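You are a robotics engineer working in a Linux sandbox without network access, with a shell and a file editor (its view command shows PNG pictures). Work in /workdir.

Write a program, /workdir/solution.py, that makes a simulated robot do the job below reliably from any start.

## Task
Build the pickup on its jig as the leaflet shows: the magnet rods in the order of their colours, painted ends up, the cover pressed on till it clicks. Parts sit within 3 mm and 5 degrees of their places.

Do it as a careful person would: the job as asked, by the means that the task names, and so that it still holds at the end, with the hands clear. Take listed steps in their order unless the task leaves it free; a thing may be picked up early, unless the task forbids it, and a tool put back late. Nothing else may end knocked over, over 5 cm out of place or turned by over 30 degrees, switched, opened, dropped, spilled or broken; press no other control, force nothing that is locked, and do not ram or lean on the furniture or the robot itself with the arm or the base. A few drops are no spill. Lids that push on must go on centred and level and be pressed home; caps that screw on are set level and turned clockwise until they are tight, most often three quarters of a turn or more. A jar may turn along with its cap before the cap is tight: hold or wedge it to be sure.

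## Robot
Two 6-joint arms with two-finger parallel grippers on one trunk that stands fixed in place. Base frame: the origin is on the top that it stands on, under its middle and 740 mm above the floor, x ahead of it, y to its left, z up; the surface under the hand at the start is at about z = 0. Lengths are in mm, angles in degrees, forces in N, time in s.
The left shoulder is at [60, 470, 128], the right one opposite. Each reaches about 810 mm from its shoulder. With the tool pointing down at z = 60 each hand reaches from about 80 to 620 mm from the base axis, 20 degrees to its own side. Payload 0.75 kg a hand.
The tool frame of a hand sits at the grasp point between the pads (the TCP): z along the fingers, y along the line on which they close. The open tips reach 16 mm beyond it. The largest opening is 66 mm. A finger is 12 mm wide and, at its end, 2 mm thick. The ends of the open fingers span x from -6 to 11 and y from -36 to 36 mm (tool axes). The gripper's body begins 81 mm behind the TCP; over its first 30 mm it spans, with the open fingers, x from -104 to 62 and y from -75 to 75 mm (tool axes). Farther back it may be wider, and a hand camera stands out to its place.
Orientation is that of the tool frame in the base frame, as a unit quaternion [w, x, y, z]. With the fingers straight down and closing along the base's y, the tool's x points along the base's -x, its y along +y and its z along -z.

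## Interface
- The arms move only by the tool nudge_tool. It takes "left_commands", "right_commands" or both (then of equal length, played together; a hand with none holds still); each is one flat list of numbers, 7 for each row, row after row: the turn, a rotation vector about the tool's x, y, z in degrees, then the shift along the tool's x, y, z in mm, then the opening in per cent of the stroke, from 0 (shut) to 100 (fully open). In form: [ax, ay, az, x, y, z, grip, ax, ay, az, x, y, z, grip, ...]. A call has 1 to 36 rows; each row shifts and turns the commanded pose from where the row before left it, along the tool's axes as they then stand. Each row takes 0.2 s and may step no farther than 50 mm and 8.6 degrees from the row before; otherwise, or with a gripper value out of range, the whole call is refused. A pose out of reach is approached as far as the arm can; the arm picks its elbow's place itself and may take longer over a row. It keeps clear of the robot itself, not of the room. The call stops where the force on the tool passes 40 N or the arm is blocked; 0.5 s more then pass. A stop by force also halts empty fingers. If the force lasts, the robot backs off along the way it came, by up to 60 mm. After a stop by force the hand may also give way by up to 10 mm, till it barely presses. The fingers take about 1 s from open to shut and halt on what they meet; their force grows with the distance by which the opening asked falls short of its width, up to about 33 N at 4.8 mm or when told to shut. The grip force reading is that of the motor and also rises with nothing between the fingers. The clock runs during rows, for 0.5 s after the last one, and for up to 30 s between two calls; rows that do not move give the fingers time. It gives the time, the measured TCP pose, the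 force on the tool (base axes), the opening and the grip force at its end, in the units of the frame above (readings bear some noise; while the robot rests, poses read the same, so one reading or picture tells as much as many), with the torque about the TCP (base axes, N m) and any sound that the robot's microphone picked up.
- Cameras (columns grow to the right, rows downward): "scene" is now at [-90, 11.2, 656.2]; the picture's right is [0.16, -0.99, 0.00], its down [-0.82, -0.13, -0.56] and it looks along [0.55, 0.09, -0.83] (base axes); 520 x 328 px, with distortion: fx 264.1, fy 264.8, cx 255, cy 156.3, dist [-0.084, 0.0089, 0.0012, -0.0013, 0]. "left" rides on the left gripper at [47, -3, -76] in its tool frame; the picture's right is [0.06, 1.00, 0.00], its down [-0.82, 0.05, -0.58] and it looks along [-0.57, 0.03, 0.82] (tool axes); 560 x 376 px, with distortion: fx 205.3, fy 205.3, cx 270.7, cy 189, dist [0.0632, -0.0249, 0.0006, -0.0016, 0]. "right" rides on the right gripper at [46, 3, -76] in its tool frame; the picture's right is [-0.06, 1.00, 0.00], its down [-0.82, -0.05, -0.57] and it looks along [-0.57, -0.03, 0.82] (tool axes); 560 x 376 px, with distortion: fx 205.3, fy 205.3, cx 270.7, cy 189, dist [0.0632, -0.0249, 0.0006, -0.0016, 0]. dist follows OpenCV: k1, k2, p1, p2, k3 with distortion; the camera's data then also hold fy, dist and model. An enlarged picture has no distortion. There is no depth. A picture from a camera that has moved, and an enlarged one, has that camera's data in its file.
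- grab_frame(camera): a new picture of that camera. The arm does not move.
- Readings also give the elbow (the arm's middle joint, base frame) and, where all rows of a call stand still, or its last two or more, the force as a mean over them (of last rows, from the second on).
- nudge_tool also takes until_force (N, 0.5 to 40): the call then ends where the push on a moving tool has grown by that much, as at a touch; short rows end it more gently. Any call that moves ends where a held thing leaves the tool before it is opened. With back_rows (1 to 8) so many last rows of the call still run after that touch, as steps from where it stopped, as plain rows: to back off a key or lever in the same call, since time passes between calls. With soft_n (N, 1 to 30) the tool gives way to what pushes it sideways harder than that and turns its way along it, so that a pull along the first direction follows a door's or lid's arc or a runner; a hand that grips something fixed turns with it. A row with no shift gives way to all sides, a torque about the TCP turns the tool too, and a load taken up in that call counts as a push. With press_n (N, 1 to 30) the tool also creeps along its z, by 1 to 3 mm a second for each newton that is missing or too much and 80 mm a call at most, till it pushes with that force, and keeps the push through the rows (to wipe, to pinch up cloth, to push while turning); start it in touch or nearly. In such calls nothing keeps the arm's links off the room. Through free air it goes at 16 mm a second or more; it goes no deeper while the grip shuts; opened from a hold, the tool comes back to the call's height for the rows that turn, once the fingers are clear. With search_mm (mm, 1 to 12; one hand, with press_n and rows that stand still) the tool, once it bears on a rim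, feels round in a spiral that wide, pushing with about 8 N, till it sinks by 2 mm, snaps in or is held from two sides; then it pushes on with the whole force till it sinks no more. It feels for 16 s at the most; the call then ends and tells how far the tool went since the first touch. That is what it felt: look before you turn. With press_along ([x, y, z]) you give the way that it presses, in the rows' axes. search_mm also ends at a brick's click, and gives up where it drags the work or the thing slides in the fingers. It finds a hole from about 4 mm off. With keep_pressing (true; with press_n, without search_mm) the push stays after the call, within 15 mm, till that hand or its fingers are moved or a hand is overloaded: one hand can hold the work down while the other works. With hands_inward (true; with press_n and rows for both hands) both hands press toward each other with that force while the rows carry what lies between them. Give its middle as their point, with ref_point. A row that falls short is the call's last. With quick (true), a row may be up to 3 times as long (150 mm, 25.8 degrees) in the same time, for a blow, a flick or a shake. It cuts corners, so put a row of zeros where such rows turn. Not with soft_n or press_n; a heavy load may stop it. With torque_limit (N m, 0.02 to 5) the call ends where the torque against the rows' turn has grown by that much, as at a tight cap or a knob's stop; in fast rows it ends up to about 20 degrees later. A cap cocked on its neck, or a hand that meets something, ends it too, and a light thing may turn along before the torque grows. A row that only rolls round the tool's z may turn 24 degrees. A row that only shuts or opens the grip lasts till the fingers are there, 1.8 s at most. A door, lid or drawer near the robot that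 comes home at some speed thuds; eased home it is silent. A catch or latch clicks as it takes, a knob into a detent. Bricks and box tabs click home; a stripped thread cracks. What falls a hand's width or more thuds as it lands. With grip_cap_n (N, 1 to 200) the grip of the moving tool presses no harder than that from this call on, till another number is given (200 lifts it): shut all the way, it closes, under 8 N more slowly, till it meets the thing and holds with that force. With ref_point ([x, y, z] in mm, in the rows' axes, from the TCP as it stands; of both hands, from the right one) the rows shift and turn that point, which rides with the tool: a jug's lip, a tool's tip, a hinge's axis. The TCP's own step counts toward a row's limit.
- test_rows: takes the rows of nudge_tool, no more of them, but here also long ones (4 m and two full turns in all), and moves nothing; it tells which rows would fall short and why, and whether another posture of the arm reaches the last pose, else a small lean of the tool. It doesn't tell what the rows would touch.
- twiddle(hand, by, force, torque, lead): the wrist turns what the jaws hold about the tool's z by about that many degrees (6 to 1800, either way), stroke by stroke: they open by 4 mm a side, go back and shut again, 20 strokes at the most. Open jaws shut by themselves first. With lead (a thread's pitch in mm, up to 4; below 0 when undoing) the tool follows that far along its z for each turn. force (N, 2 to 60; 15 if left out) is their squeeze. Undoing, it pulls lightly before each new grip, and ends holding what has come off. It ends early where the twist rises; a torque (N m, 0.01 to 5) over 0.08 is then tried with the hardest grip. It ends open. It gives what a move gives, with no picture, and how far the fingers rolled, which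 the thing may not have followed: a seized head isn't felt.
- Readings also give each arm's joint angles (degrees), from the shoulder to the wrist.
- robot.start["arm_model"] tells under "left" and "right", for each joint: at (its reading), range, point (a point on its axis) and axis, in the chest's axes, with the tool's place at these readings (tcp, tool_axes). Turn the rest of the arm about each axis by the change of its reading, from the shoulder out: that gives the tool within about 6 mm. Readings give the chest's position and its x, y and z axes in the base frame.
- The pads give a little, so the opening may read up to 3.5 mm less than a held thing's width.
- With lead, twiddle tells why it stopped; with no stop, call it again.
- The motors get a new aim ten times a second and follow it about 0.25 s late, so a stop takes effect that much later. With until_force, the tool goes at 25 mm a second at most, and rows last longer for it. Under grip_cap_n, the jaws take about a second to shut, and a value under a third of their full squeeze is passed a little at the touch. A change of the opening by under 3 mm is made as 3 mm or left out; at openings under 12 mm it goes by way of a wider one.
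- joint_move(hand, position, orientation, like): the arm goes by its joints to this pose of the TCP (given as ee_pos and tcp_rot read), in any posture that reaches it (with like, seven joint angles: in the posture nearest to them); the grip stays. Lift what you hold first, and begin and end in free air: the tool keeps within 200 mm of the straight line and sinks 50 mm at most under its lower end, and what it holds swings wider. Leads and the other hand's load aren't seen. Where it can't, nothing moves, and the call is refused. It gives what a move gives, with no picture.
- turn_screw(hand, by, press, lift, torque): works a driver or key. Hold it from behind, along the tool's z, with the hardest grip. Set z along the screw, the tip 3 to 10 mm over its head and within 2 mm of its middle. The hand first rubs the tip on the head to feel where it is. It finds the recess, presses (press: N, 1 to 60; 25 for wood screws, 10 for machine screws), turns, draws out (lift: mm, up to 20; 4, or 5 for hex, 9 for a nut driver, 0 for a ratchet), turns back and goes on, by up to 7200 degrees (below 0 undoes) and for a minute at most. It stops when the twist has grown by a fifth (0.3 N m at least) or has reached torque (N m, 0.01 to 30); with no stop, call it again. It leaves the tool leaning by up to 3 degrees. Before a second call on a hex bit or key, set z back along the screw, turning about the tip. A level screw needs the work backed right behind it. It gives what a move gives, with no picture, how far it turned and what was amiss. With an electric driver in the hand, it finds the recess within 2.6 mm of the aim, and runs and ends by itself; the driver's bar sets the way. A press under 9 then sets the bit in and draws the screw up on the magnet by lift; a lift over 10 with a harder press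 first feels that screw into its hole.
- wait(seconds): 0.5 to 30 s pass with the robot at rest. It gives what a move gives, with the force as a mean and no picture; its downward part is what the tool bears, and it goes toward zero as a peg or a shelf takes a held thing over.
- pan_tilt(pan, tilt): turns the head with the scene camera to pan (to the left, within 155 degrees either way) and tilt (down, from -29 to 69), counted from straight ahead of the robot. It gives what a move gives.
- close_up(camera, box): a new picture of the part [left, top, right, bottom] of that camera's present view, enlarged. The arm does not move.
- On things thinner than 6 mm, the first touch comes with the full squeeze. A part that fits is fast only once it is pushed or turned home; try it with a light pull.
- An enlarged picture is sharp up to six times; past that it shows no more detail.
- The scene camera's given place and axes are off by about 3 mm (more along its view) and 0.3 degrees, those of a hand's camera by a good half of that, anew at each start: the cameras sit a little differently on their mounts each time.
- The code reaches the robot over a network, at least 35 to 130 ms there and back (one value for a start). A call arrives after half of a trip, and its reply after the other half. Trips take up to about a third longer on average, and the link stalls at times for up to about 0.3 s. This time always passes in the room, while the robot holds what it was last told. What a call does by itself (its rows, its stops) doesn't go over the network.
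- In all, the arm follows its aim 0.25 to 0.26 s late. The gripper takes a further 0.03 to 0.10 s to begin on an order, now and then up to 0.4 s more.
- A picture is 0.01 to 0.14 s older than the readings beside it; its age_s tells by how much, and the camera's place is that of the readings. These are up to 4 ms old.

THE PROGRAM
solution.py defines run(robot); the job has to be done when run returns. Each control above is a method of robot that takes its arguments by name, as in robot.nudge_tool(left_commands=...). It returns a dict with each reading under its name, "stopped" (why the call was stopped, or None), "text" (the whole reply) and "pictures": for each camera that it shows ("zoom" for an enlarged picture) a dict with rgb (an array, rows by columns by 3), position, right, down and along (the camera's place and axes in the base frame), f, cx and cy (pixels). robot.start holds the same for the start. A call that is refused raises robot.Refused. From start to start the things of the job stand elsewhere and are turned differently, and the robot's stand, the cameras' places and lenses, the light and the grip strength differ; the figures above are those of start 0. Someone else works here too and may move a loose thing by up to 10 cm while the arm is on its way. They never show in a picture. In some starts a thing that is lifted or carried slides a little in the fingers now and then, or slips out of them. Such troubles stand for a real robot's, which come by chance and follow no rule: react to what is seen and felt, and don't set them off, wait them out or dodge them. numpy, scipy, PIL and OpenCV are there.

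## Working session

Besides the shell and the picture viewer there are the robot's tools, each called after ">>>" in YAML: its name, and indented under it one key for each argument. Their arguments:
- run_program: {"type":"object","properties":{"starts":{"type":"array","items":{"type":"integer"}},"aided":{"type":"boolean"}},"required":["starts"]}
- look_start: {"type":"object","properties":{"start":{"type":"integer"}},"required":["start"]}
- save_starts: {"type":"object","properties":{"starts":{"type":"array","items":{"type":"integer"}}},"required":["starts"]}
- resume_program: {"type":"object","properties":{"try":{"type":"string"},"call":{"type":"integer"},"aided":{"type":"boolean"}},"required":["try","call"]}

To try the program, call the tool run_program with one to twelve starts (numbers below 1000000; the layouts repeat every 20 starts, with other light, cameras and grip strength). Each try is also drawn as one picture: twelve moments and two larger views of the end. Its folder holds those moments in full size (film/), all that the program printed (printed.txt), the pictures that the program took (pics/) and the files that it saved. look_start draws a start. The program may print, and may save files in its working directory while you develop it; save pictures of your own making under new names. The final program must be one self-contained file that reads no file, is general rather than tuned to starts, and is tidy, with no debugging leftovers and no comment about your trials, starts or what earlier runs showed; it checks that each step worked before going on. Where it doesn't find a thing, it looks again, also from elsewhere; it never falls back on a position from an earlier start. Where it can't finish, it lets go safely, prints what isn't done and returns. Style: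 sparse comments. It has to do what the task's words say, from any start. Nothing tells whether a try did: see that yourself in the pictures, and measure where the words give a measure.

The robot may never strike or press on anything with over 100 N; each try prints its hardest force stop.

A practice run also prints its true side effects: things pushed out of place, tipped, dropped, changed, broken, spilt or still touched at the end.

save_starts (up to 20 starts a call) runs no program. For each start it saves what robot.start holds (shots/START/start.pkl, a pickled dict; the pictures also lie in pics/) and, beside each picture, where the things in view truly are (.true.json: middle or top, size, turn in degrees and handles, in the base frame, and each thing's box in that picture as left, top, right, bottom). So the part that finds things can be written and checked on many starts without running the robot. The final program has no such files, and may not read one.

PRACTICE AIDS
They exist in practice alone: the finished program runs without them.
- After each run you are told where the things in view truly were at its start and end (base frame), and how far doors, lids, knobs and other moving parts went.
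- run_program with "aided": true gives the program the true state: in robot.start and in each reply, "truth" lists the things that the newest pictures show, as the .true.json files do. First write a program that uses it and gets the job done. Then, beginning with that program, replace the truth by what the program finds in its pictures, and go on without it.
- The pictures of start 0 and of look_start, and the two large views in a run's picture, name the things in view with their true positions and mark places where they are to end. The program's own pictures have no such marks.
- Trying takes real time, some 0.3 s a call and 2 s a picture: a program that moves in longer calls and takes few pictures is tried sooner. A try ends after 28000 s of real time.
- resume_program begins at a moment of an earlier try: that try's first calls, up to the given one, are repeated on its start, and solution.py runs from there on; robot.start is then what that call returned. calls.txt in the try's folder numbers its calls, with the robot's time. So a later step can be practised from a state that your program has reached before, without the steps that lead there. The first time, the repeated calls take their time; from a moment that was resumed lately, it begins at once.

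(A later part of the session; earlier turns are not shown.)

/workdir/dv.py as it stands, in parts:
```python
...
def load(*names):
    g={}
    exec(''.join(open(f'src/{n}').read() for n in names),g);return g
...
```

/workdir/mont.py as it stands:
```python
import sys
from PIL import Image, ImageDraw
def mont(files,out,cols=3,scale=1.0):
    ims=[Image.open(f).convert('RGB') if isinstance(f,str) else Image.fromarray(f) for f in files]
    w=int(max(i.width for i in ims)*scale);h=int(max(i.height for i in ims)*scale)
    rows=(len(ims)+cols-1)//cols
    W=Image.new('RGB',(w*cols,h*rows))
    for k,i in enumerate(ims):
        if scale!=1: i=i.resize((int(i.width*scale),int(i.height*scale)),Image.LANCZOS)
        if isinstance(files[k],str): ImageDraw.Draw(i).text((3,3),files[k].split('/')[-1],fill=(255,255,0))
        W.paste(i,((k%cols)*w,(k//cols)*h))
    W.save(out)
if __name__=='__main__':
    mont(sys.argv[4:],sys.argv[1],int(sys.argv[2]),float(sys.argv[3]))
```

>>> run_program:
  starts: [1319,1334,1340,1361,1382,1403,1426,1447,1468,1489,1510,1533]

```text
start 1319: the program ran to its end; ended at 515 s after 325 calls; force stops 0; side effects: none; picture: runs/038_start1319/film.png
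truly, at the start (base frame, mm): copper base plate middle [130.0, 160.0, 19.0], turned -90.0 degrees; wound bobbin middle [261.0, 46.0, 17.0], turned -89.0 degrees; short magnet rod middle [241.0, -127.0, 18.0], turned 51.0 degrees; long magnet rod middle [200.0, -130.0, 20.0], turned -90.0 degrees; white pickup cover middle [256.0, -63.0, 16.0], turned 66.0 degrees; pickup leaflet middle [454.0, 27.0, 133.0], turned -88.0 degrees; brown parts board middle [195.0, -10.0, 9.0], turned -90.0 degrees; pickup jig middle [175.0, -10.0, 26.0], turned -90.0 degrees
truly, at the end (base frame, mm): copper base plate middle [175.0, -11.0, 36.0], turned -90.0 degrees; wound bobbin middle [170.0, -11.0, 45.0], turned -90.0 degrees; short magnet rod middle [175.0, -27.0, 46.0], turned 13.0 degrees; medium magnet rod middle [175.0, -37.0, 47.0], turned 73.0 degrees; long magnet rod middle [175.0, -6.0, 48.0], turned -1.0 degrees; long magnet rod middle [175.0, -16.0, 48.0], turned -12.0 degrees; short magnet rod middle [175.0, 15.0, 46.0], turned -36.0 degrees; medium magnet rod middle [175.0, 5.0, 47.0], turned -102.0 degrees; white pickup cover middle [175.0, -11.0, 47.0], turned -90.0 degrees; pickup leaflet middle [454.0, 27.0, 133.0], turned -88.0 degrees; brown parts board middle [195.0, -10.0, 9.0], turned -90.0 degrees; pickup jig middle [175.0, -10.0, 26.0], turned -90.0 degrees

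start 1334: the program ran to its end; ended at 472 s after 308 calls; force stops 0; side effects: none; picture: runs/038_start1334/film.png
truly, at the start (base frame, mm): copper base plate middle [130.0, 210.0, 19.0], turned -90.0 degrees; wound bobbin middle [270.0, 179.0, 17.0], turned -50.0 degrees; short magnet rod middle [227.0, -44.0, 18.0], turned -29.0 degrees; medium magnet rod middle [283.0, -193.0, 19.0], turned -109.0 degrees; long magnet rod middle [200.0, -80.0, 20.0], turned -90.0 degrees; short magnet rod middle [335.0, -245.0, 9.0], turned 108.0 degrees; white pickup cover middle [281.0, -12.0, 16.0], turned -14.0 degrees; pickup leaflet middle [463.0, 70.0, 133.0], turned -89.0 degrees; brown parts board middle [195.0, 40.0, 9.0], turned -90.0 degrees; pickup jig middle [175.0, 40.0, 26.0], turned -90.0 degrees
truly, at the end (base frame, mm): copper base plate middle [175.0, 40.0, 36.0], turned -90.0 degrees; wound bobbin middle [170.0, 40.0, 45.0], turned -90.0 degrees; short magnet rod middle [175.0, 25.0, 46.0], turned 11.0 degrees; medium magnet rod middle [175.0, 14.0, 47.0], turned -15.0 degrees; long magnet rod middle [175.0, 46.0, 48.0], turned -130.0 degrees; long magnet rod middle [175.0, 35.0, 48.0], turned -4.0 degrees; short magnet rod middle [175.0, 66.0, 46.0], turned -134.0 degrees; medium magnet rod middle [175.0, 56.0, 47.0], turned -103.0 degrees; white pickup cover middle [175.0, 40.0, 47.0], turned -90.0 degrees; pickup leaflet middle [463.0, 70.0, 133.0], turned -89.0 degrees; pickup jig middle [175.0, 40.0, 26.0], turned -90.0 degrees; brown parts board middle [195.0, 40.0, 9.0], turned -90.0 degrees

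start 1340: the program ran to its end; ended at 449 s after 300 calls; force stops 0; side effects: none; picture: runs/038_start1340/film.png
truly, at the start (base frame, mm): copper base plate middle [230.0, 210.0, 19.0], turned -90.0 degrees; wound bobbin middle [309.0, 248.0, 17.0], turned 111.0 degrees; short magnet rod middle [383.0, 50.0, 18.0], turned -156.0 degrees; medium magnet rod middle [216.0, 93.0, 19.0], turned 141.0 degrees; long magnet rod middle [240.0, -176.0, 20.0], turned -90.0 degrees; long magnet rod middle [300.0, -80.0, 20.0], turned -90.0 degrees; medium magnet rod middle [269.0, -249.0, 10.0], turned -146.0 degrees; white pickup cover middle [413.0, 196.0, 16.0], turned 135.0 degrees; pickup jig middle [275.0, 40.0, 26.0], turned -90.0 degrees; brown parts board middle [295.0, 40.0, 9.0], turned -90.0 degrees; pickup leaflet middle [560.0, 40.0, 133.0], turned -90.0 degrees
truly, at the end (base frame, mm): copper base plate middle [275.0, 39.0, 36.0], turned 90.0 degrees; wound bobbin middle [270.0, 39.0, 45.0], turned -90.0 degrees; short magnet rod middle [275.0, 24.0, 46.0], turned 168.0 degrees; medium magnet rod middle [276.0, 55.0, 47.0], turned 95.0 degrees; long magnet rod middle [275.0, 44.0, 48.0], turned -130.0 degrees; long magnet rod middle [275.0, 34.0, 48.0], turned -75.0 degrees; short magnet rod middle [275.0, 65.0, 46.0], turned 127.0 degrees; medium magnet rod middle [275.0, 13.0, 47.0], turned -22.0 degrees; white pickup cover middle [276.0, 39.0, 47.0], turned 90.0 degrees; pickup jig middle [275.0, 39.0, 26.0], turned -90.0 degrees; brown parts board middle [295.0, 40.0, 9.0], turned -90.0 degrees; pickup leaflet middle [560.0, 40.0, 133.0], turned -90.0 degrees

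start 1361: the program ran to its end; ended at 445 s after 295 calls; force stops 0; side effects: none; picture: runs/038_start1361/film.png
truly, at the start (base frame, mm): copper base plate middle [130.0, 210.0, 19.0], turned -90.0 degrees; wound bobbin middle [295.0, 79.0, 17.0], turned -60.0 degrees; short magnet rod middle [253.0, -39.0, 18.0], turned -179.0 degrees; long magnet rod middle [200.0, -80.0, 20.0], turned -90.0 degrees; short magnet rod middle [261.0, -228.0, 18.0], turned -27.0 degrees; white pickup cover middle [196.0, 256.0, 16.0], turned 28.0 degrees; pickup leaflet middle [463.0, 27.0, 133.0], turned -89.0 degrees; pickup jig middle [175.0, 40.0, 26.0], turned -90.0 degrees; brown parts board middle [195.0, 40.0, 9.0], turned -90.0 degrees
truly, at the end (base frame, mm): copper base plate middle [175.0, 39.0, 36.0], turned -90.0 degrees; wound bobbin middle [170.0, 39.0, 45.0], turned -90.0 degrees; short magnet rod middle [175.0, 23.0, 46.0], turned -140.0 degrees; medium magnet rod middle [175.0, 13.0, 47.0], turned -99.0 degrees; long magnet rod middle [175.0, 44.0, 48.0], turned 1.0 degrees; long magnet rod middle [175.0, 34.0, 48.0], turned -127.0 degrees; short magnet rod middle [175.0, 65.0, 46.0], turned -43.0 degrees; medium magnet rod middle [175.0, 55.0, 47.0], turned 8.0 degrees; white pickup cover middle [176.0, 39.0, 47.0], turned 90.0 degrees; pickup leaflet middle [463.0, 27.0, 133.0], turned -89.0 degrees; pickup jig middle [175.0, 39.0, 26.0], turned -90.0 degrees; brown parts board middle [195.0, 40.0, 9.0], turned -90.0 degrees

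start 1382: the program ran to its end; ended at 463 s after 293 calls; force stops 0; side effects: none; picture: runs/038_start1382/film.png
truly, at the start (base frame, mm): copper base plate middle [230.0, 210.0, 19.0], turned -90.0 degrees; wound bobbin middle [306.0, 241.0, 17.0], turned 69.0 degrees; medium magnet rod middle [218.0, 41.0, 19.0], turned 60.0 degrees; long magnet rod middle [240.0, -176.0, 20.0], turned -90.0 degrees; long magnet rod middle [300.0, -80.0, 20.0], turned -90.0 degrees; short magnet rod middle [201.0, -48.0, 18.0], turned -9.0 degrees; medium magnet rod middle [228.0, -224.0, 19.0], turned -105.0 degrees; white pickup cover middle [391.0, -87.0, 16.0], turned -142.0 degrees; pickup jig middle [275.0, 40.0, 26.0], turned -90.0 degrees; brown parts board middle [295.0, 40.0, 9.0], turned -90.0 degrees; pickup leaflet middle [546.0, 75.0, 133.0], turned -91.0 degrees
truly, at the end (base frame, mm): copper base plate middle [275.0, 40.0, 36.0], turned 90.0 degrees; wound bobbin middle [270.0, 40.0, 45.0], turned -90.0 degrees; short magnet rod middle [275.0, 66.0, 46.0], turned -74.0 degrees; medium magnet rod middle [275.0, 14.0, 47.0], turned 120.0 degrees; long magnet rod middle [275.0, 45.0, 48.0], turned -121.0 degrees; long magnet rod middle [275.0, 35.0, 48.0], turned -72.0 degrees; short magnet rod middle [275.0, 25.0, 46.0], turned -18.0 degrees; medium magnet rod middle [275.0, 56.0, 47.0], turned 1.0 degrees; white pickup cover middle [275.0, 40.0, 47.0], turned -90.0 degrees; pickup jig middle [275.0, 41.0, 26.0], turned -90.0 degrees; brown parts board middle [295.0, 40.0, 9.0], turned -90.0 degrees; pickup leaflet middle [546.0, 75.0, 133.0], turned -91.0 degrees

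start 1403: the program ran to its end; ended at 465 s after 318 calls; force stops 0; side effects: none; picture: runs/038_start1403/film.png
truly, at the start (base frame, mm): copper base plate middle [130.0, 210.0, 19.0], turned -90.0 degrees; wound bobbin middle [274.0, 241.0, 17.0], turned -172.0 degrees; short magnet rod middle [255.0, -151.0, 18.0], turned -19.0 degrees; long magnet rod middle [200.0, -80.0, 20.0], turned -90.0 degrees; white pickup cover middle [296.0, 160.0, 16.0], turned -132.0 degrees; pickup leaflet middle [454.0, 102.0, 133.0], turned -89.0 degrees; pickup jig middle [175.0, 40.0, 26.0], turned -90.0 degrees; brown parts board middle [195.0, 40.0, 9.0], turned -90.0 degrees
truly, at the end (base frame, mm): copper base plate middle [175.0, 39.0, 36.0], turned -90.0 degrees; wound bobbin middle [170.0, 39.0, 45.0], turned -90.0 degrees; short magnet rod middle [175.0, 24.0, 46.0], turned 76.0 degrees; medium magnet rod middle [175.0, 13.0, 47.0], turned -95.0 degrees; long magnet rod middle [175.0, 44.0, 48.0], turned -154.0 degrees; long magnet rod middle [175.0, 34.0, 48.0], turned -25.0 degrees; short magnet rod middle [175.0, 66.0, 46.0], turned 159.0 degrees; medium magnet rod middle [175.0, 55.0, 47.0], turned 170.0 degrees; white pickup cover middle [175.0, 39.0, 47.0], turned 90.0 degrees; pickup leaflet middle [454.0, 102.0, 133.0], turned -89.0 degrees; pickup jig middle [175.0, 40.0, 26.0], turned -90.0 degrees; brown parts board middle [195.0, 40.0, 9.0], turned -90.0 degrees

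start 1426: the program ran to its end; ended at 469 s after 290 calls; force stops 0; side effects: none; picture: runs/038_start1426/film.png
truly, at the start (base frame, mm): copper base plate middle [230.0, 210.0, 19.0], turned -90.0 degrees; wound bobbin middle [371.0, 111.0, 17.0], turned 125.0 degrees; short magnet rod middle [347.0, -59.0, 18.0], turned -156.0 degrees; medium magnet rod middle [199.0, -118.0, 19.0], turned -86.0 degrees; long magnet rod middle [240.0, -176.0, 20.0], turned -90.0 degrees; long magnet rod middle [300.0, -80.0, 20.0], turned -90.0 degrees; medium magnet rod middle [334.0, -200.0, 19.0], turned -108.0 degrees; white pickup cover middle [376.0, 246.0, 16.0], turned 100.0 degrees; pickup jig middle [275.0, 40.0, 26.0], turned -90.0 degrees; brown parts board middle [295.0, 40.0, 9.0], turned -90.0 degrees; pickup leaflet middle [551.0, 29.0, 133.0], turned -92.0 degrees
truly, at the end (base frame, mm): copper base plate middle [276.0, 39.0, 36.0], turned 90.0 degrees; wound bobbin middle [271.0, 40.0, 45.0], turned -90.0 degrees; short magnet rod middle [275.0, 24.0, 46.0], turned 153.0 degrees; medium magnet rod middle [276.0, 55.0, 47.0], turned -14.0 degrees; long magnet rod middle [275.0, 45.0, 48.0], turned -121.0 degrees; long magnet rod middle [275.0, 34.0, 48.0], turned -82.0 degrees; short magnet rod middle [275.0, 65.0, 46.0], turned 68.0 degrees; medium magnet rod middle [275.0, 13.0, 47.0], turned -126.0 degrees; white pickup cover middle [276.0, 40.0, 47.0], turned -90.0 degrees; pickup jig middle [275.0, 40.0, 26.0], turned -90.0 degrees; brown parts board middle [295.0, 40.0, 9.0], turned -90.0 degrees; pickup leaflet middle [551.0, 29.0, 133.0], turned -92.0 degrees

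start 1447: the program ran to its end; ended at 440 s after 295 calls; force stops 0; side effects: none; picture: runs/038_start1447/film.png
truly, at the start (base frame, mm): copper base plate middle [130.0, 210.0, 19.0], turned -90.0 degrees; wound bobbin middle [315.0, 7.0, 17.0], turned -61.0 degrees; short magnet rod middle [278.0, 177.0, 18.0], turned 151.0 degrees; long magnet rod middle [200.0, -80.0, 20.0], turned -90.0 degrees; white pickup cover middle [332.0, 258.0, 14.0], turned -106.0 degrees; pickup leaflet middle [460.0, 40.0, 133.0], turned -90.0 degrees; pickup jig middle [175.0, 40.0, 26.0], turned -90.0 degrees; brown parts board middle [195.0, 40.0, 9.0], turned -90.0 degrees
truly, at the end (base frame, mm): copper base plate middle [175.0, 39.0, 36.0], turned -90.0 degrees; wound bobbin middle [170.0, 39.0, 45.0], turned -90.0 degrees; short magnet rod middle [175.0, 65.0, 46.0], turned -165.0 degrees; medium magnet rod middle [175.0, 13.0, 47.0], turned -102.0 degrees; long magnet rod middle [175.0, 44.0, 48.0], turned -139.0 degrees; long magnet rod middle [175.0, 34.0, 48.0], turned -30.0 degrees; short magnet rod middle [175.0, 23.0, 46.0], turned 25.0 degrees; medium magnet rod middle [175.0, 55.0, 47.0], turned -160.0 degrees; white pickup cover middle [175.0, 39.0, 47.0], turned 91.0 degrees; pickup leaflet middle [460.0, 40.0, 133.0], turned -90.0 degrees; pickup jig middle [175.0, 40.0, 26.0], turned -90.0 degrees; brown parts board middle [195.0, 40.0, 9.0], turned -90.0 degrees

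start 1468: the program ran to its end; ended at 460 s after 294 calls; force stops 0; side effects: none; picture: runs/038_start1468/film.png
truly, at the start (base frame, mm): copper base plate middle [230.0, 160.0, 19.0], turned -90.0 degrees; wound bobbin middle [377.0, -73.0, 17.0], turned -42.0 degrees; short magnet rod middle [397.0, -206.0, 18.0], turned 1.0 degrees; medium magnet rod middle [188.0, 78.0, 19.0], turned -125.0 degrees; long magnet rod middle [300.0, -130.0, 20.0], turned -90.0 degrees; short magnet rod middle [280.0, -163.0, 18.0], turned -77.0 degrees; medium magnet rod middle [320.0, -200.0, 19.0], turned 78.0 degrees; white pickup cover middle [407.0, 92.0, 16.0], turned 95.0 degrees; pickup jig middle [275.0, -10.0, 26.0], turned -90.0 degrees; brown parts board middle [295.0, -10.0, 9.0], turned -90.0 degrees; pickup leaflet middle [559.0, -38.0, 133.0], turned -87.0 degrees
truly, at the end (base frame, mm): copper base plate middle [275.0, -11.0, 36.0], turned -90.0 degrees; wound bobbin middle [270.0, -11.0, 45.0], turned -90.0 degrees; short magnet rod middle [275.0, -26.0, 46.0], turned 78.0 degrees; medium magnet rod middle [275.0, -37.0, 47.0], turned -110.0 degrees; long magnet rod middle [275.0, -6.0, 48.0], turned 13.0 degrees; long magnet rod middle [275.0, -16.0, 48.0], turned -16.0 degrees; short magnet rod middle [275.0, 15.0, 46.0], turned 14.0 degrees; medium magnet rod middle [275.0, 5.0, 47.0], turned 71.0 degrees; white pickup cover middle [275.0, -11.0, 47.0], turned -90.0 degrees; pickup jig middle [275.0, -11.0, 26.0], turned -90.0 degrees; brown parts board middle [295.0, -10.0, 9.0], turned -90.0 degrees; pickup leaflet middle [559.0, -38.0, 133.0], turned -87.0 degrees

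start 1489: the program ran to its end; ended at 430 s after 284 calls; force stops 0; side effects: none; picture: runs/038_start1489/film.png
truly, at the start (base frame, mm): copper base plate middle [230.0, 210.0, 19.0], turned -90.0 degrees; wound bobbin middle [374.0, -45.0, 17.0], turned -157.0 degrees; short magnet rod middle [360.0, 54.0, 18.0], turned -80.0 degrees; long magnet rod middle [240.0, -176.0, 20.0], turned -90.0 degrees; long magnet rod middle [300.0, -80.0, 20.0], turned -90.0 degrees; short magnet rod middle [219.0, -105.0, 18.0], turned 71.0 degrees; medium magnet rod middle [267.0, -156.0, 19.0], turned 103.0 degrees; white pickup cover middle [295.0, 148.0, 16.0], turned -148.0 degrees; pickup jig middle [275.0, 40.0, 26.0], turned -90.0 degrees; brown parts board middle [295.0, 40.0, 9.0], turned -90.0 degrees; pickup leaflet middle [544.0, -8.0, 133.0], turned -90.0 degrees
truly, at the end (base frame, mm): copper base plate middle [275.0, 39.0, 36.0], turned 90.0 degrees; wound bobbin middle [270.0, 39.0, 45.0], turned -90.0 degrees; short magnet rod middle [275.0, 24.0, 46.0], turned -46.0 degrees; medium magnet rod middle [276.0, 13.0, 47.0], turned 161.0 degrees; long magnet rod middle [276.0, 45.0, 48.0], turned -151.0 degrees; long magnet rod middle [276.0, 34.0, 48.0], turned -75.0 degrees; short magnet rod middle [275.0, 65.0, 46.0], turned 129.0 degrees; medium magnet rod middle [275.0, 55.0, 47.0], turned -171.0 degrees; white pickup cover middle [275.0, 39.0, 47.0], turned -90.0 degrees; pickup jig middle [275.0, 40.0, 26.0], turned -90.0 degrees; brown parts board middle [295.0, 40.0, 9.0], turned -90.0 degrees; pickup leaflet middle [544.0, -8.0, 133.0], turned -90.0 degrees

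start 1510: the program ran to its end; ended at 455 s after 305 calls; force stops 0; side effects: none; picture: runs/038_start1510/film.png
truly, at the start (base frame, mm): copper base plate middle [180.0, 210.0, 19.0], turned -90.0 degrees; wound bobbin middle [322.0, 139.0, 17.0], turned 120.0 degrees; short magnet rod middle [385.0, 18.0, 9.0], turned -26.0 degrees; long magnet rod middle [250.0, -80.0, 20.0], turned -90.0 degrees; white pickup cover middle [349.0, 257.0, 16.0], turned 174.0 degrees; pickup leaflet middle [515.0, 31.0, 133.0], turned -89.0 degrees; pickup jig middle [225.0, 40.0, 26.0], turned -90.0 degrees; brown parts board middle [245.0, 40.0, 9.0], turned -90.0 degrees
truly, at the end (base frame, mm): copper base plate middle [225.0, 39.0, 36.0], turned -90.0 degrees; wound bobbin middle [220.0, 40.0, 45.0], turned -90.0 degrees; short magnet rod middle [225.0, 24.0, 46.0], turned -69.0 degrees; medium magnet rod middle [225.0, 14.0, 47.0], turned -135.0 degrees; long magnet rod middle [225.0, 45.0, 48.0], turned 1.0 degrees; long magnet rod middle [225.0, 35.0, 48.0], turned -27.0 degrees; short magnet rod middle [225.0, 66.0, 46.0], turned -166.0 degrees; medium magnet rod middle [225.0, 56.0, 47.0], turned 28.0 degrees; white pickup cover middle [225.0, 40.0, 47.0], turned -90.0 degrees; pickup jig middle [225.0, 40.0, 26.0], turned -90.0 degrees; brown parts board middle [245.0, 40.0, 9.0], turned -90.0 degrees; pickup leaflet middle [515.0, 31.0, 133.0], turned -89.0 degrees

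start 1533: the program ran to its end; ended at 423 s after 291 calls; force stops 0; side effects: none; picture: runs/038_start1533/film.png
truly, at the start (base frame, mm): copper base plate middle [130.0, 160.0, 19.0], turned -90.0 degrees; wound bobbin middle [195.0, 160.0, 17.0], turned -90.0 degrees; short magnet rod middle [295.0, -44.0, 18.0], turned -101.0 degrees; long magnet rod middle [200.0, -130.0, 20.0], turned -90.0 degrees; white pickup cover middle [289.0, 111.0, 16.0], turned -60.0 degrees; pickup leaflet middle [451.0, -131.0, 133.0], turned -91.0 degrees; pickup jig middle [175.0, -10.0, 26.0], turned -90.0 degrees; brown parts board middle [195.0, -10.0, 9.0], turned -90.0 degrees
truly, at the end (base frame, mm): copper base plate middle [175.0, -11.0, 36.0], turned -90.0 degrees; wound bobbin middle [170.0, -11.0, 45.0], turned -90.0 degrees; short magnet rod middle [175.0, -27.0, 46.0], turned -137.0 degrees; medium magnet rod middle [175.0, -37.0, 47.0], turned -172.0 degrees; long magnet rod middle [175.0, -6.0, 48.0], turned 3.0 degrees; long magnet rod middle [175.0, -16.0, 48.0], turned -15.0 degrees; short magnet rod middle [175.0, 15.0, 46.0], turned 119.0 degrees; medium magnet rod middle [175.0, 5.0, 47.0], turned 158.0 degrees; white pickup cover middle [175.0, -11.0, 47.0], turned -90.0 degrees; pickup leaflet middle [451.0, -131.0, 133.0], turned -91.0 degrees; pickup jig middle [175.0, -11.0, 26.0], turned -90.0 degrees; brown parts board middle [195.0, -10.0, 9.0], turned -90.0 degrees
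```

```bash
cd /workdir && md5sum solution.py good_038_final.py && wc -l solution.py && python3 -m py_compile solution.py && ls -d runs/038* && grep -c pan_tilt runs/038_*/calls.txt; wc -l runs/038_*/calls.txt; wc -c runs/038_*/printed.txt
```

```text
5f5f3111268db4d62a74309145511631  solution.py
5f5f3111268db4d62a74309145511631  good_038_final.py
1398 solution.py
runs/038_start1319
runs/038_start1334
runs/038_start1340
runs/038_start1361
runs/038_start1382
runs/038_start1403
runs/038_start1426
runs/038_start1447
runs/038_start1468
runs/038_start1489
runs/038_start1510
runs/038_start1533
runs/038_start1319/calls.txt:2
runs/038_start1334/calls.txt:1
runs/038_start1340/calls.txt:1
runs/038_start1361/calls.txt:1
runs/038_start1382/calls.txt:1
runs/038_start1403/calls.txt:1
runs/038_start1426/calls.txt:1
runs/038_start1447/calls.txt:1
runs/038_start1468/calls.txt:1
runs/038_start1489/calls.txt:1
runs/038_start1510/calls.txt:1
runs/038_start1533/calls.txt:1
  325 runs/038_start1319/calls.txt
  308 runs/038_start1334/calls.txt
  300 runs/038_start1340/calls.txt
  295 runs/038_start1361/calls.txt
  293 runs/038_start1382/calls.txt
  318 runs/038_start1403/calls.txt
  290 runs/038_start1426/calls.txt
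  295 runs/038_start1447/calls.txt
  294 runs/038_start1468/calls.txt
  284 runs/038_start1489/calls.txt
  305 runs/038_start1510/calls.txt
  291 runs/038_start1533/calls.txt
 3598 total
0 runs/038_start1319/printed.txt
0 runs/038_start1334/printed.txt
0 runs/038_start1340/printed.txt
0 runs/038_start1361/printed.txt
0 runs/038_start1382/printed.txt
0 runs/038_start1403/printed.txt
0 runs/038_start1426/printed.txt
0 runs/038_start1447/printed.txt
0 runs/038_start1468/printed.txt
0 runs/038_start1489/printed.txt
0 runs/038_start1510/printed.txt
0 runs/038_start1533/printed.txt
0 total
```

```bash
cd /workdir && rm -f /tmp/038_start*.png; for d in runs/038_start*; do [ -d $d ] || continue; f=$(ls $d/pics/*.png | sort -t/ -k4 -n | tail -1); echo $f; cp $f /tmp/$(basename $d).png; done; python3 mont.py /tmp/m2.png 4 0.6 /tmp/038_start*.png; ls runs/038_start1319
```

```text
runs/038_start1319/pics/364_zoom.png
runs/038_start1334/pics/345_zoom.png
runs/038_start1340/pics/335_zoom.png
runs/038_start1361/pics/332_zoom.png
runs/038_start1382/pics/330_zoom.png
runs/038_start1403/pics/355_zoom.png
runs/038_start1426/pics/325_zoom.png
runs/038_start1447/pics/332_zoom.png
runs/038_start1468/pics/327_zoom.png
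runs/038_start1489/pics/318_zoom.png
runs/038_start1510/pics/341_zoom.png
runs/038_start1533/pics/327_zoom.png
calls.txt
film
film.png
pics
printed.txt
solution.py
```

View /tmp/m2.png

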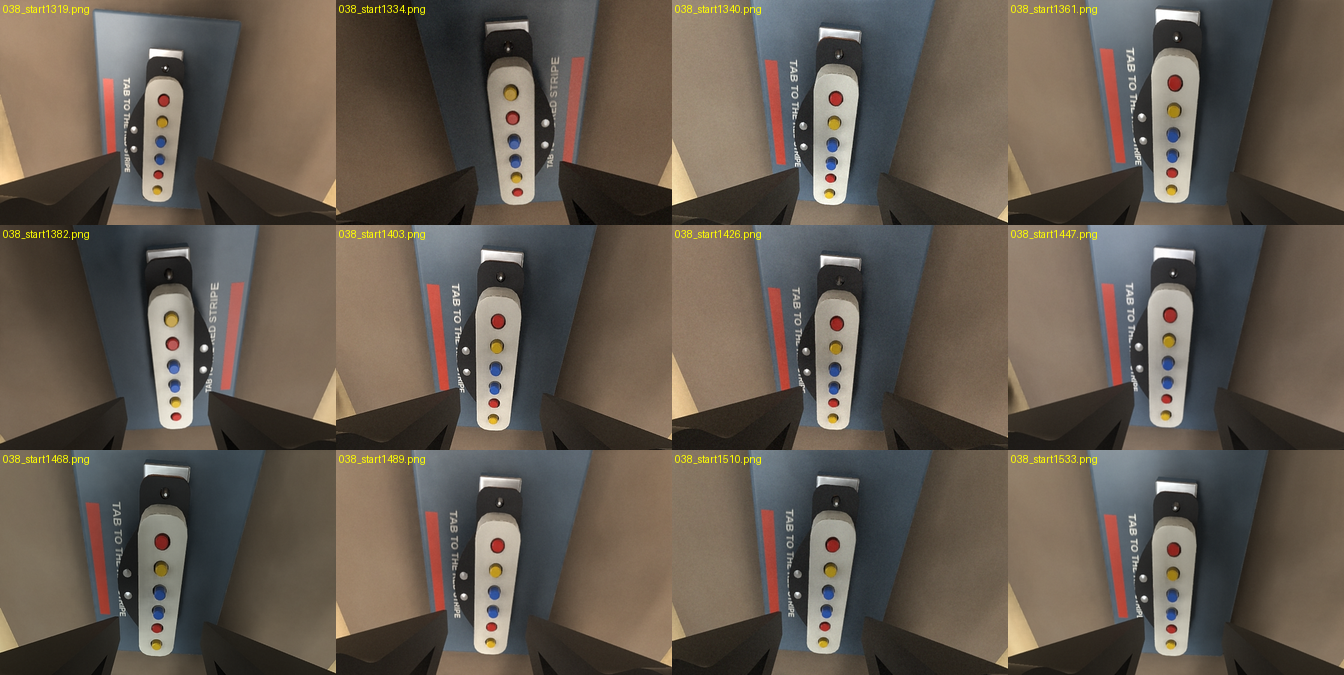

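```bash
cd /workdir && for d in runs/038_start*; do md5sum $d/solution.py; done | awk '{print $1}' | sort | uniq -c; grep -n -B8 -A8 pan_tilt runs/038_start1319/calls.txt | cut -c1-170 | tail -45; grep -n -E "open\(|np\.load|imread|pickle|truth|imwrite" solution.py; grep -n "#" solution.py | head -40
```

```text
     12 5f5f3111268db4d62a74309145511631
1-1 2.0 s joint_move
2-2 3.3 s joint_move
3:3 4.7 s pan_tilt
4-4 4.8 s grab_frame
5-5 5.0 s close_up
6-6 5.2 s close_up
7-7 5.4 s close_up
8-8 5.5 s close_up
9-9 5.7 s close_up
10-10 5.9 s close_up
11-11 6.0 s close_up
--
267-267 427.1 s nudge_tool
268-268 427.3 s close_up
269-269 429.0 s nudge_tool
270-270 431.5 s nudge_tool
271-271 433.2 s nudge_tool
272-272 433.3 s close_up
273-273 445.0 s nudge_tool
274-274 448.2 s nudge_tool
275:275 449.4 s pan_tilt
276-276 449.5 s grab_frame
277-277 449.7 s close_up
278-278 449.9 s close_up
279-279 450.0 s close_up
280-280 450.2 s close_up
281-281 450.3 s close_up
282-282 450.5 s close_up
283-283 450.7 s close_up
16:# ---------------------------------------------------------------- geometry (mm, degrees)
80:# ---------------------------------------------------------------- arms
82:JOINTS = [0, 1, 3, 4, 5, 6]                       # the third reading is no joint
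84:TIP = np.array([3.8, 0, 15.8])                    # middle of the fingertips in the tool frame
86:LEAD = np.array([[-.3, -.3, -1.2, 0, -.2, -.3],    # aim less position of a joint that runs backward
87:                 [.3, -.3, -.05, .1, .1, .35]])    # and forward
88:STILL = np.array([.04, .04, .08, .02, .02, .1])   # smaller steps are not worth taking
90:CARRY = 85.                                       # height of the fingertips on their way
91:ELBOW_ROOM = 495.                                 # how far the elbows may stand out sideways
160:        self.opening = STROKE                     # goes out with the next move
161:        self.jig = None                           # the jig as this arm's camera places it
228:        lead[0, 1] -= norm(points[[2, 4], :2] - self.base) @ [.002, .0027]   # friction grows with the load
258:            if norm((goal[:3, 3] - origin)[:2]) > 60:     # a swing round the shoulder keeps the elbow in
354:# ---------------------------------------------------------------- edge models
356:ANY, LIGHTER, WARMER = np.array([[0, 0, 0, 0], [.58, .58, .58, 0], [0, 0, 0, 1]])   # looks of an edge's outer side
418:# ---------------------------------------------------------------- pictures
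557:# ---------------------------------------------------------------- the parts
558:# Own axes: x along the length, the tab and the red stripe at -y, z up from the underside.
559:# The jig's z counts from the top of its bar; a rod's from its unpainted end.
561:BOARD, BAR = 9., 35.                              # heights over the table
564:WOOD = np.array([145., 122., 96.])                # mean colour of the table and the board in neutral light
567:Hold = collections.namedtuple('Hold', 'pose width')   # where the fingertips go, with z towards the hand
579:        self.turns, self.ways = range(0, 360, symmetry), range(0, symmetry, 180)   # yaws that look alike, and unlike
580:        self.sigma = np.array([6, 6, 4, 1.5, 1.5, 5])   # how well its pose is known from one look
583:                      for roll, x, depth, width in spare for yaw in (0, 180)]   # for when it has fallen over
661:# ---------------------------------------------------------------- finding things
907:# ---------------------------------------------------------------- the job
909:VIEWPOINTS = (8, 72, 0), (16, 62, 20), (4, 62, -20), (12, 66, 0), (10, 80, 10), (6, 66, -10)   # tilt, height, yaw
921:        self.arm = None                           # the arm at work
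923:        self.seated = []                          # things on the jig, posed in its axes
924:        self.held = None                          # the thing in the hand, posed in the tool's axes
925:        self.span, self.origin = 0., None         # its width between the fingers, and where it can be put back
928:    # ---- planning
999:    # ---- seeing with a hand's camera
1157:    # ---- handling
1177:        upright = lean(way.hold.pose) < 1         # a fallen thing shows too few edges from here
1189:            arm.relax()                           # a finger may be resting on something
1335:            inward = unit(at(inv(self.arm.jig), [*self.arm.base, 0])[:2])   # a hand that bears on a rim slides outward
1353:                raise                             # otherwise it has slipped out, maybe into its seat
1382:        self.check(COVER, self.on_jig(COVER).pose)    # no second try: a cover that has clicked would lift the bobbin
```

```bash
cd /workdir && ls runs/038_start1319/pics | grep png | awk -F_ '$1>=296 && $1<=365' | tr '\n' ' '; echo; sed -n 255,325p runs/038_start1319/calls.txt | cut -c1-120 | tr '\n' ';'
```

```text
296_zoom.png 297_zoom.png 300_zoom.png 305_zoom.png 309_zoom.png 314_scene.png 315_zoom.png 316_zoom.png 317_zoom.png 318_zoom.png 319_zoom.png 320_zoom.png 321_zoom.png 322_zoom.png 323_zoom.png 324_zoom.png 325_zoom.png 328_zoom.png 330_zoom.png 332_zoom.png 336_zoom.png 340_zoom.png 343_zoom.png 348_zoom.png 350_zoom.png 355_zoom.png 364_zoom.png 
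255 410.1 s close_up;256 411.4 s nudge_tool;257 412.8 s nudge_tool;258 415.1 s nudge_tool;259 416.8 s nudge_tool;260 416.9 s close_up;261 417.3 s close_up;262 419.6 s nudge_tool;263 421.3 s nudge_tool;264 421.5 s close_up;265 423.6 s nudge_tool;266 425.5 s nudge_tool;267 427.1 s nudge_tool;268 427.3 s close_up;269 429.0 s nudge_tool;270 431.5 s nudge_tool;271 433.2 s nudge_tool;272 433.3 s close_up;273 445.0 s nudge_tool;274 448.2 s nudge_tool;275 449.4 s pan_tilt;276 449.5 s grab_frame;277 449.7 s close_up;278 449.9 s close_up;279 450.0 s close_up;280 450.2 s close_up;281 450.3 s close_up;282 450.5 s close_up;283 450.7 s close_up;284 450.8 s close_up;285 451.0 s close_up;286 451.2 s close_up;287 451.7 s close_up;288 457.3 s nudge_tool;289 458.9 s nudge_tool;290 459.1 s close_up;291 461.6 s nudge_tool;292 461.8 s close_up;293 464.2 s nudge_tool;294 464.4 s close_up;295 466.1 s nudge_tool;296 468.5 s nudge_tool;297 470.8 s nudge_tool;298 470.9 s close_up;299 477.0 s nudge_tool;300 478.5 s nudge_tool;301 478.6 s close_up;302 481.0 s nudge_tool;303 482.7 s nudge_tool;304 482.8 s close_up;305 484.0 s nudge_tool;306 484.9 s nudge_tool;307 485.7 s nudge_tool;308 489.4 s nudge_tool;309 489.5 s close_up;310 491.9 s nudge_tool;311 492.1 s close_up;312 493.2 s nudge_tool;313 494.1 s nudge_tool;314 495.0 s nudge_tool;315 498.6 s nudge_tool;316 498.8 s close_up;317 500.4 s nudge_tool;318 502.6 s nudge_tool;319 503.7 s nudge_tool;320 505.6 s nudge_tool;321 507.9 s nudge_tool;322 510.2 s nudge_tool;323 511.1 s joint_move;324 511.2 s close_up;325 515.2 s nudge_tool;
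```

View /workdir/runs/038_start1319/film.png

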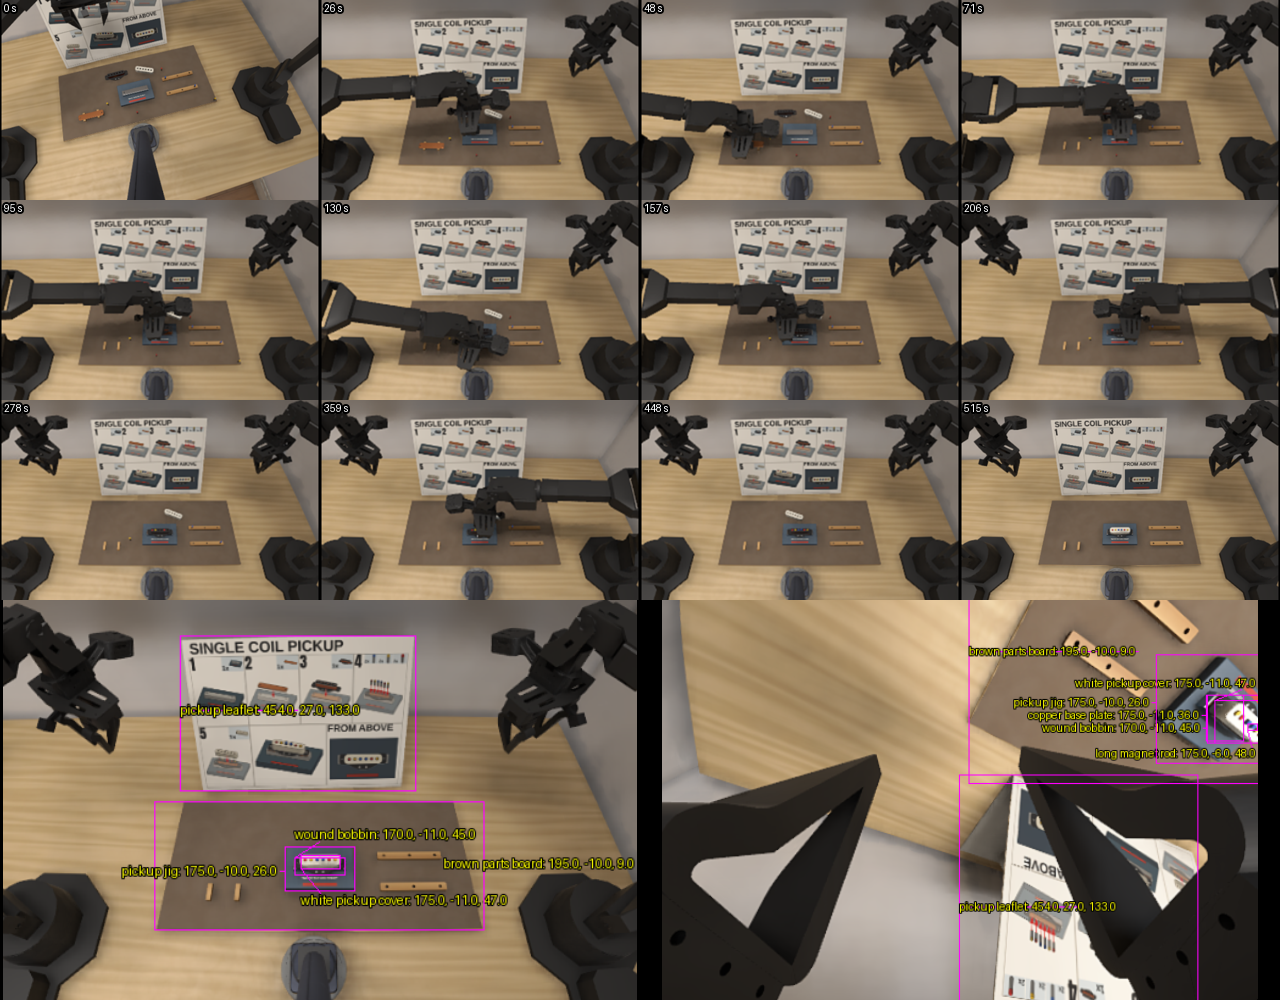

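```bash
cd /workdir && P=runs/038_start1319/pics; python3 mont.py /tmp/m3.png 3 0.8 $P/297_zoom.png $P/300_zoom.png $P/305_zoom.png $P/309_zoom.png $P/314_scene.png $P/328_zoom.png; for n in 297 300 305 309 328; do python3 -c "
import json;d=json.load(open('$P/${n}_zoom.json'));print($n,{k:d[k] for k in d if k in('position','along','camera')})"; done
```

```text
297 {'position': [170.8, -68.2, 183.3], 'along': [0.0542, 0.7221, -0.6896]}
300 {'position': [226.8, -110.4, 142.1], 'along': [0.3365, 0.6602, -0.6715]}
305 {'position': [265.9, -122.3, 149.3], 'along': [0.1378, 0.6829, -0.7175]}
309 {'position': [194.3, -90.9, 151.1], 'along': [0.5041, 0.5483, -0.6673]}
328 {'position': [234.2, -43.8, 145.5], 'along': [0.221, 0.7009, -0.6782]}
```

View /tmp/m3.png

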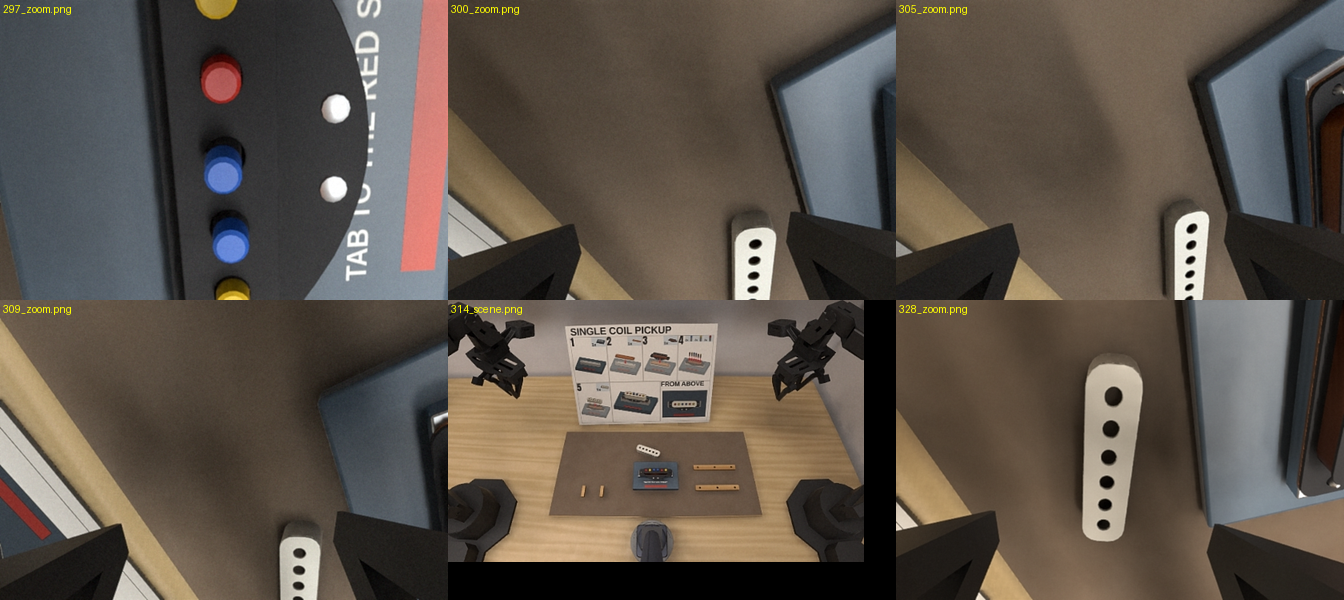

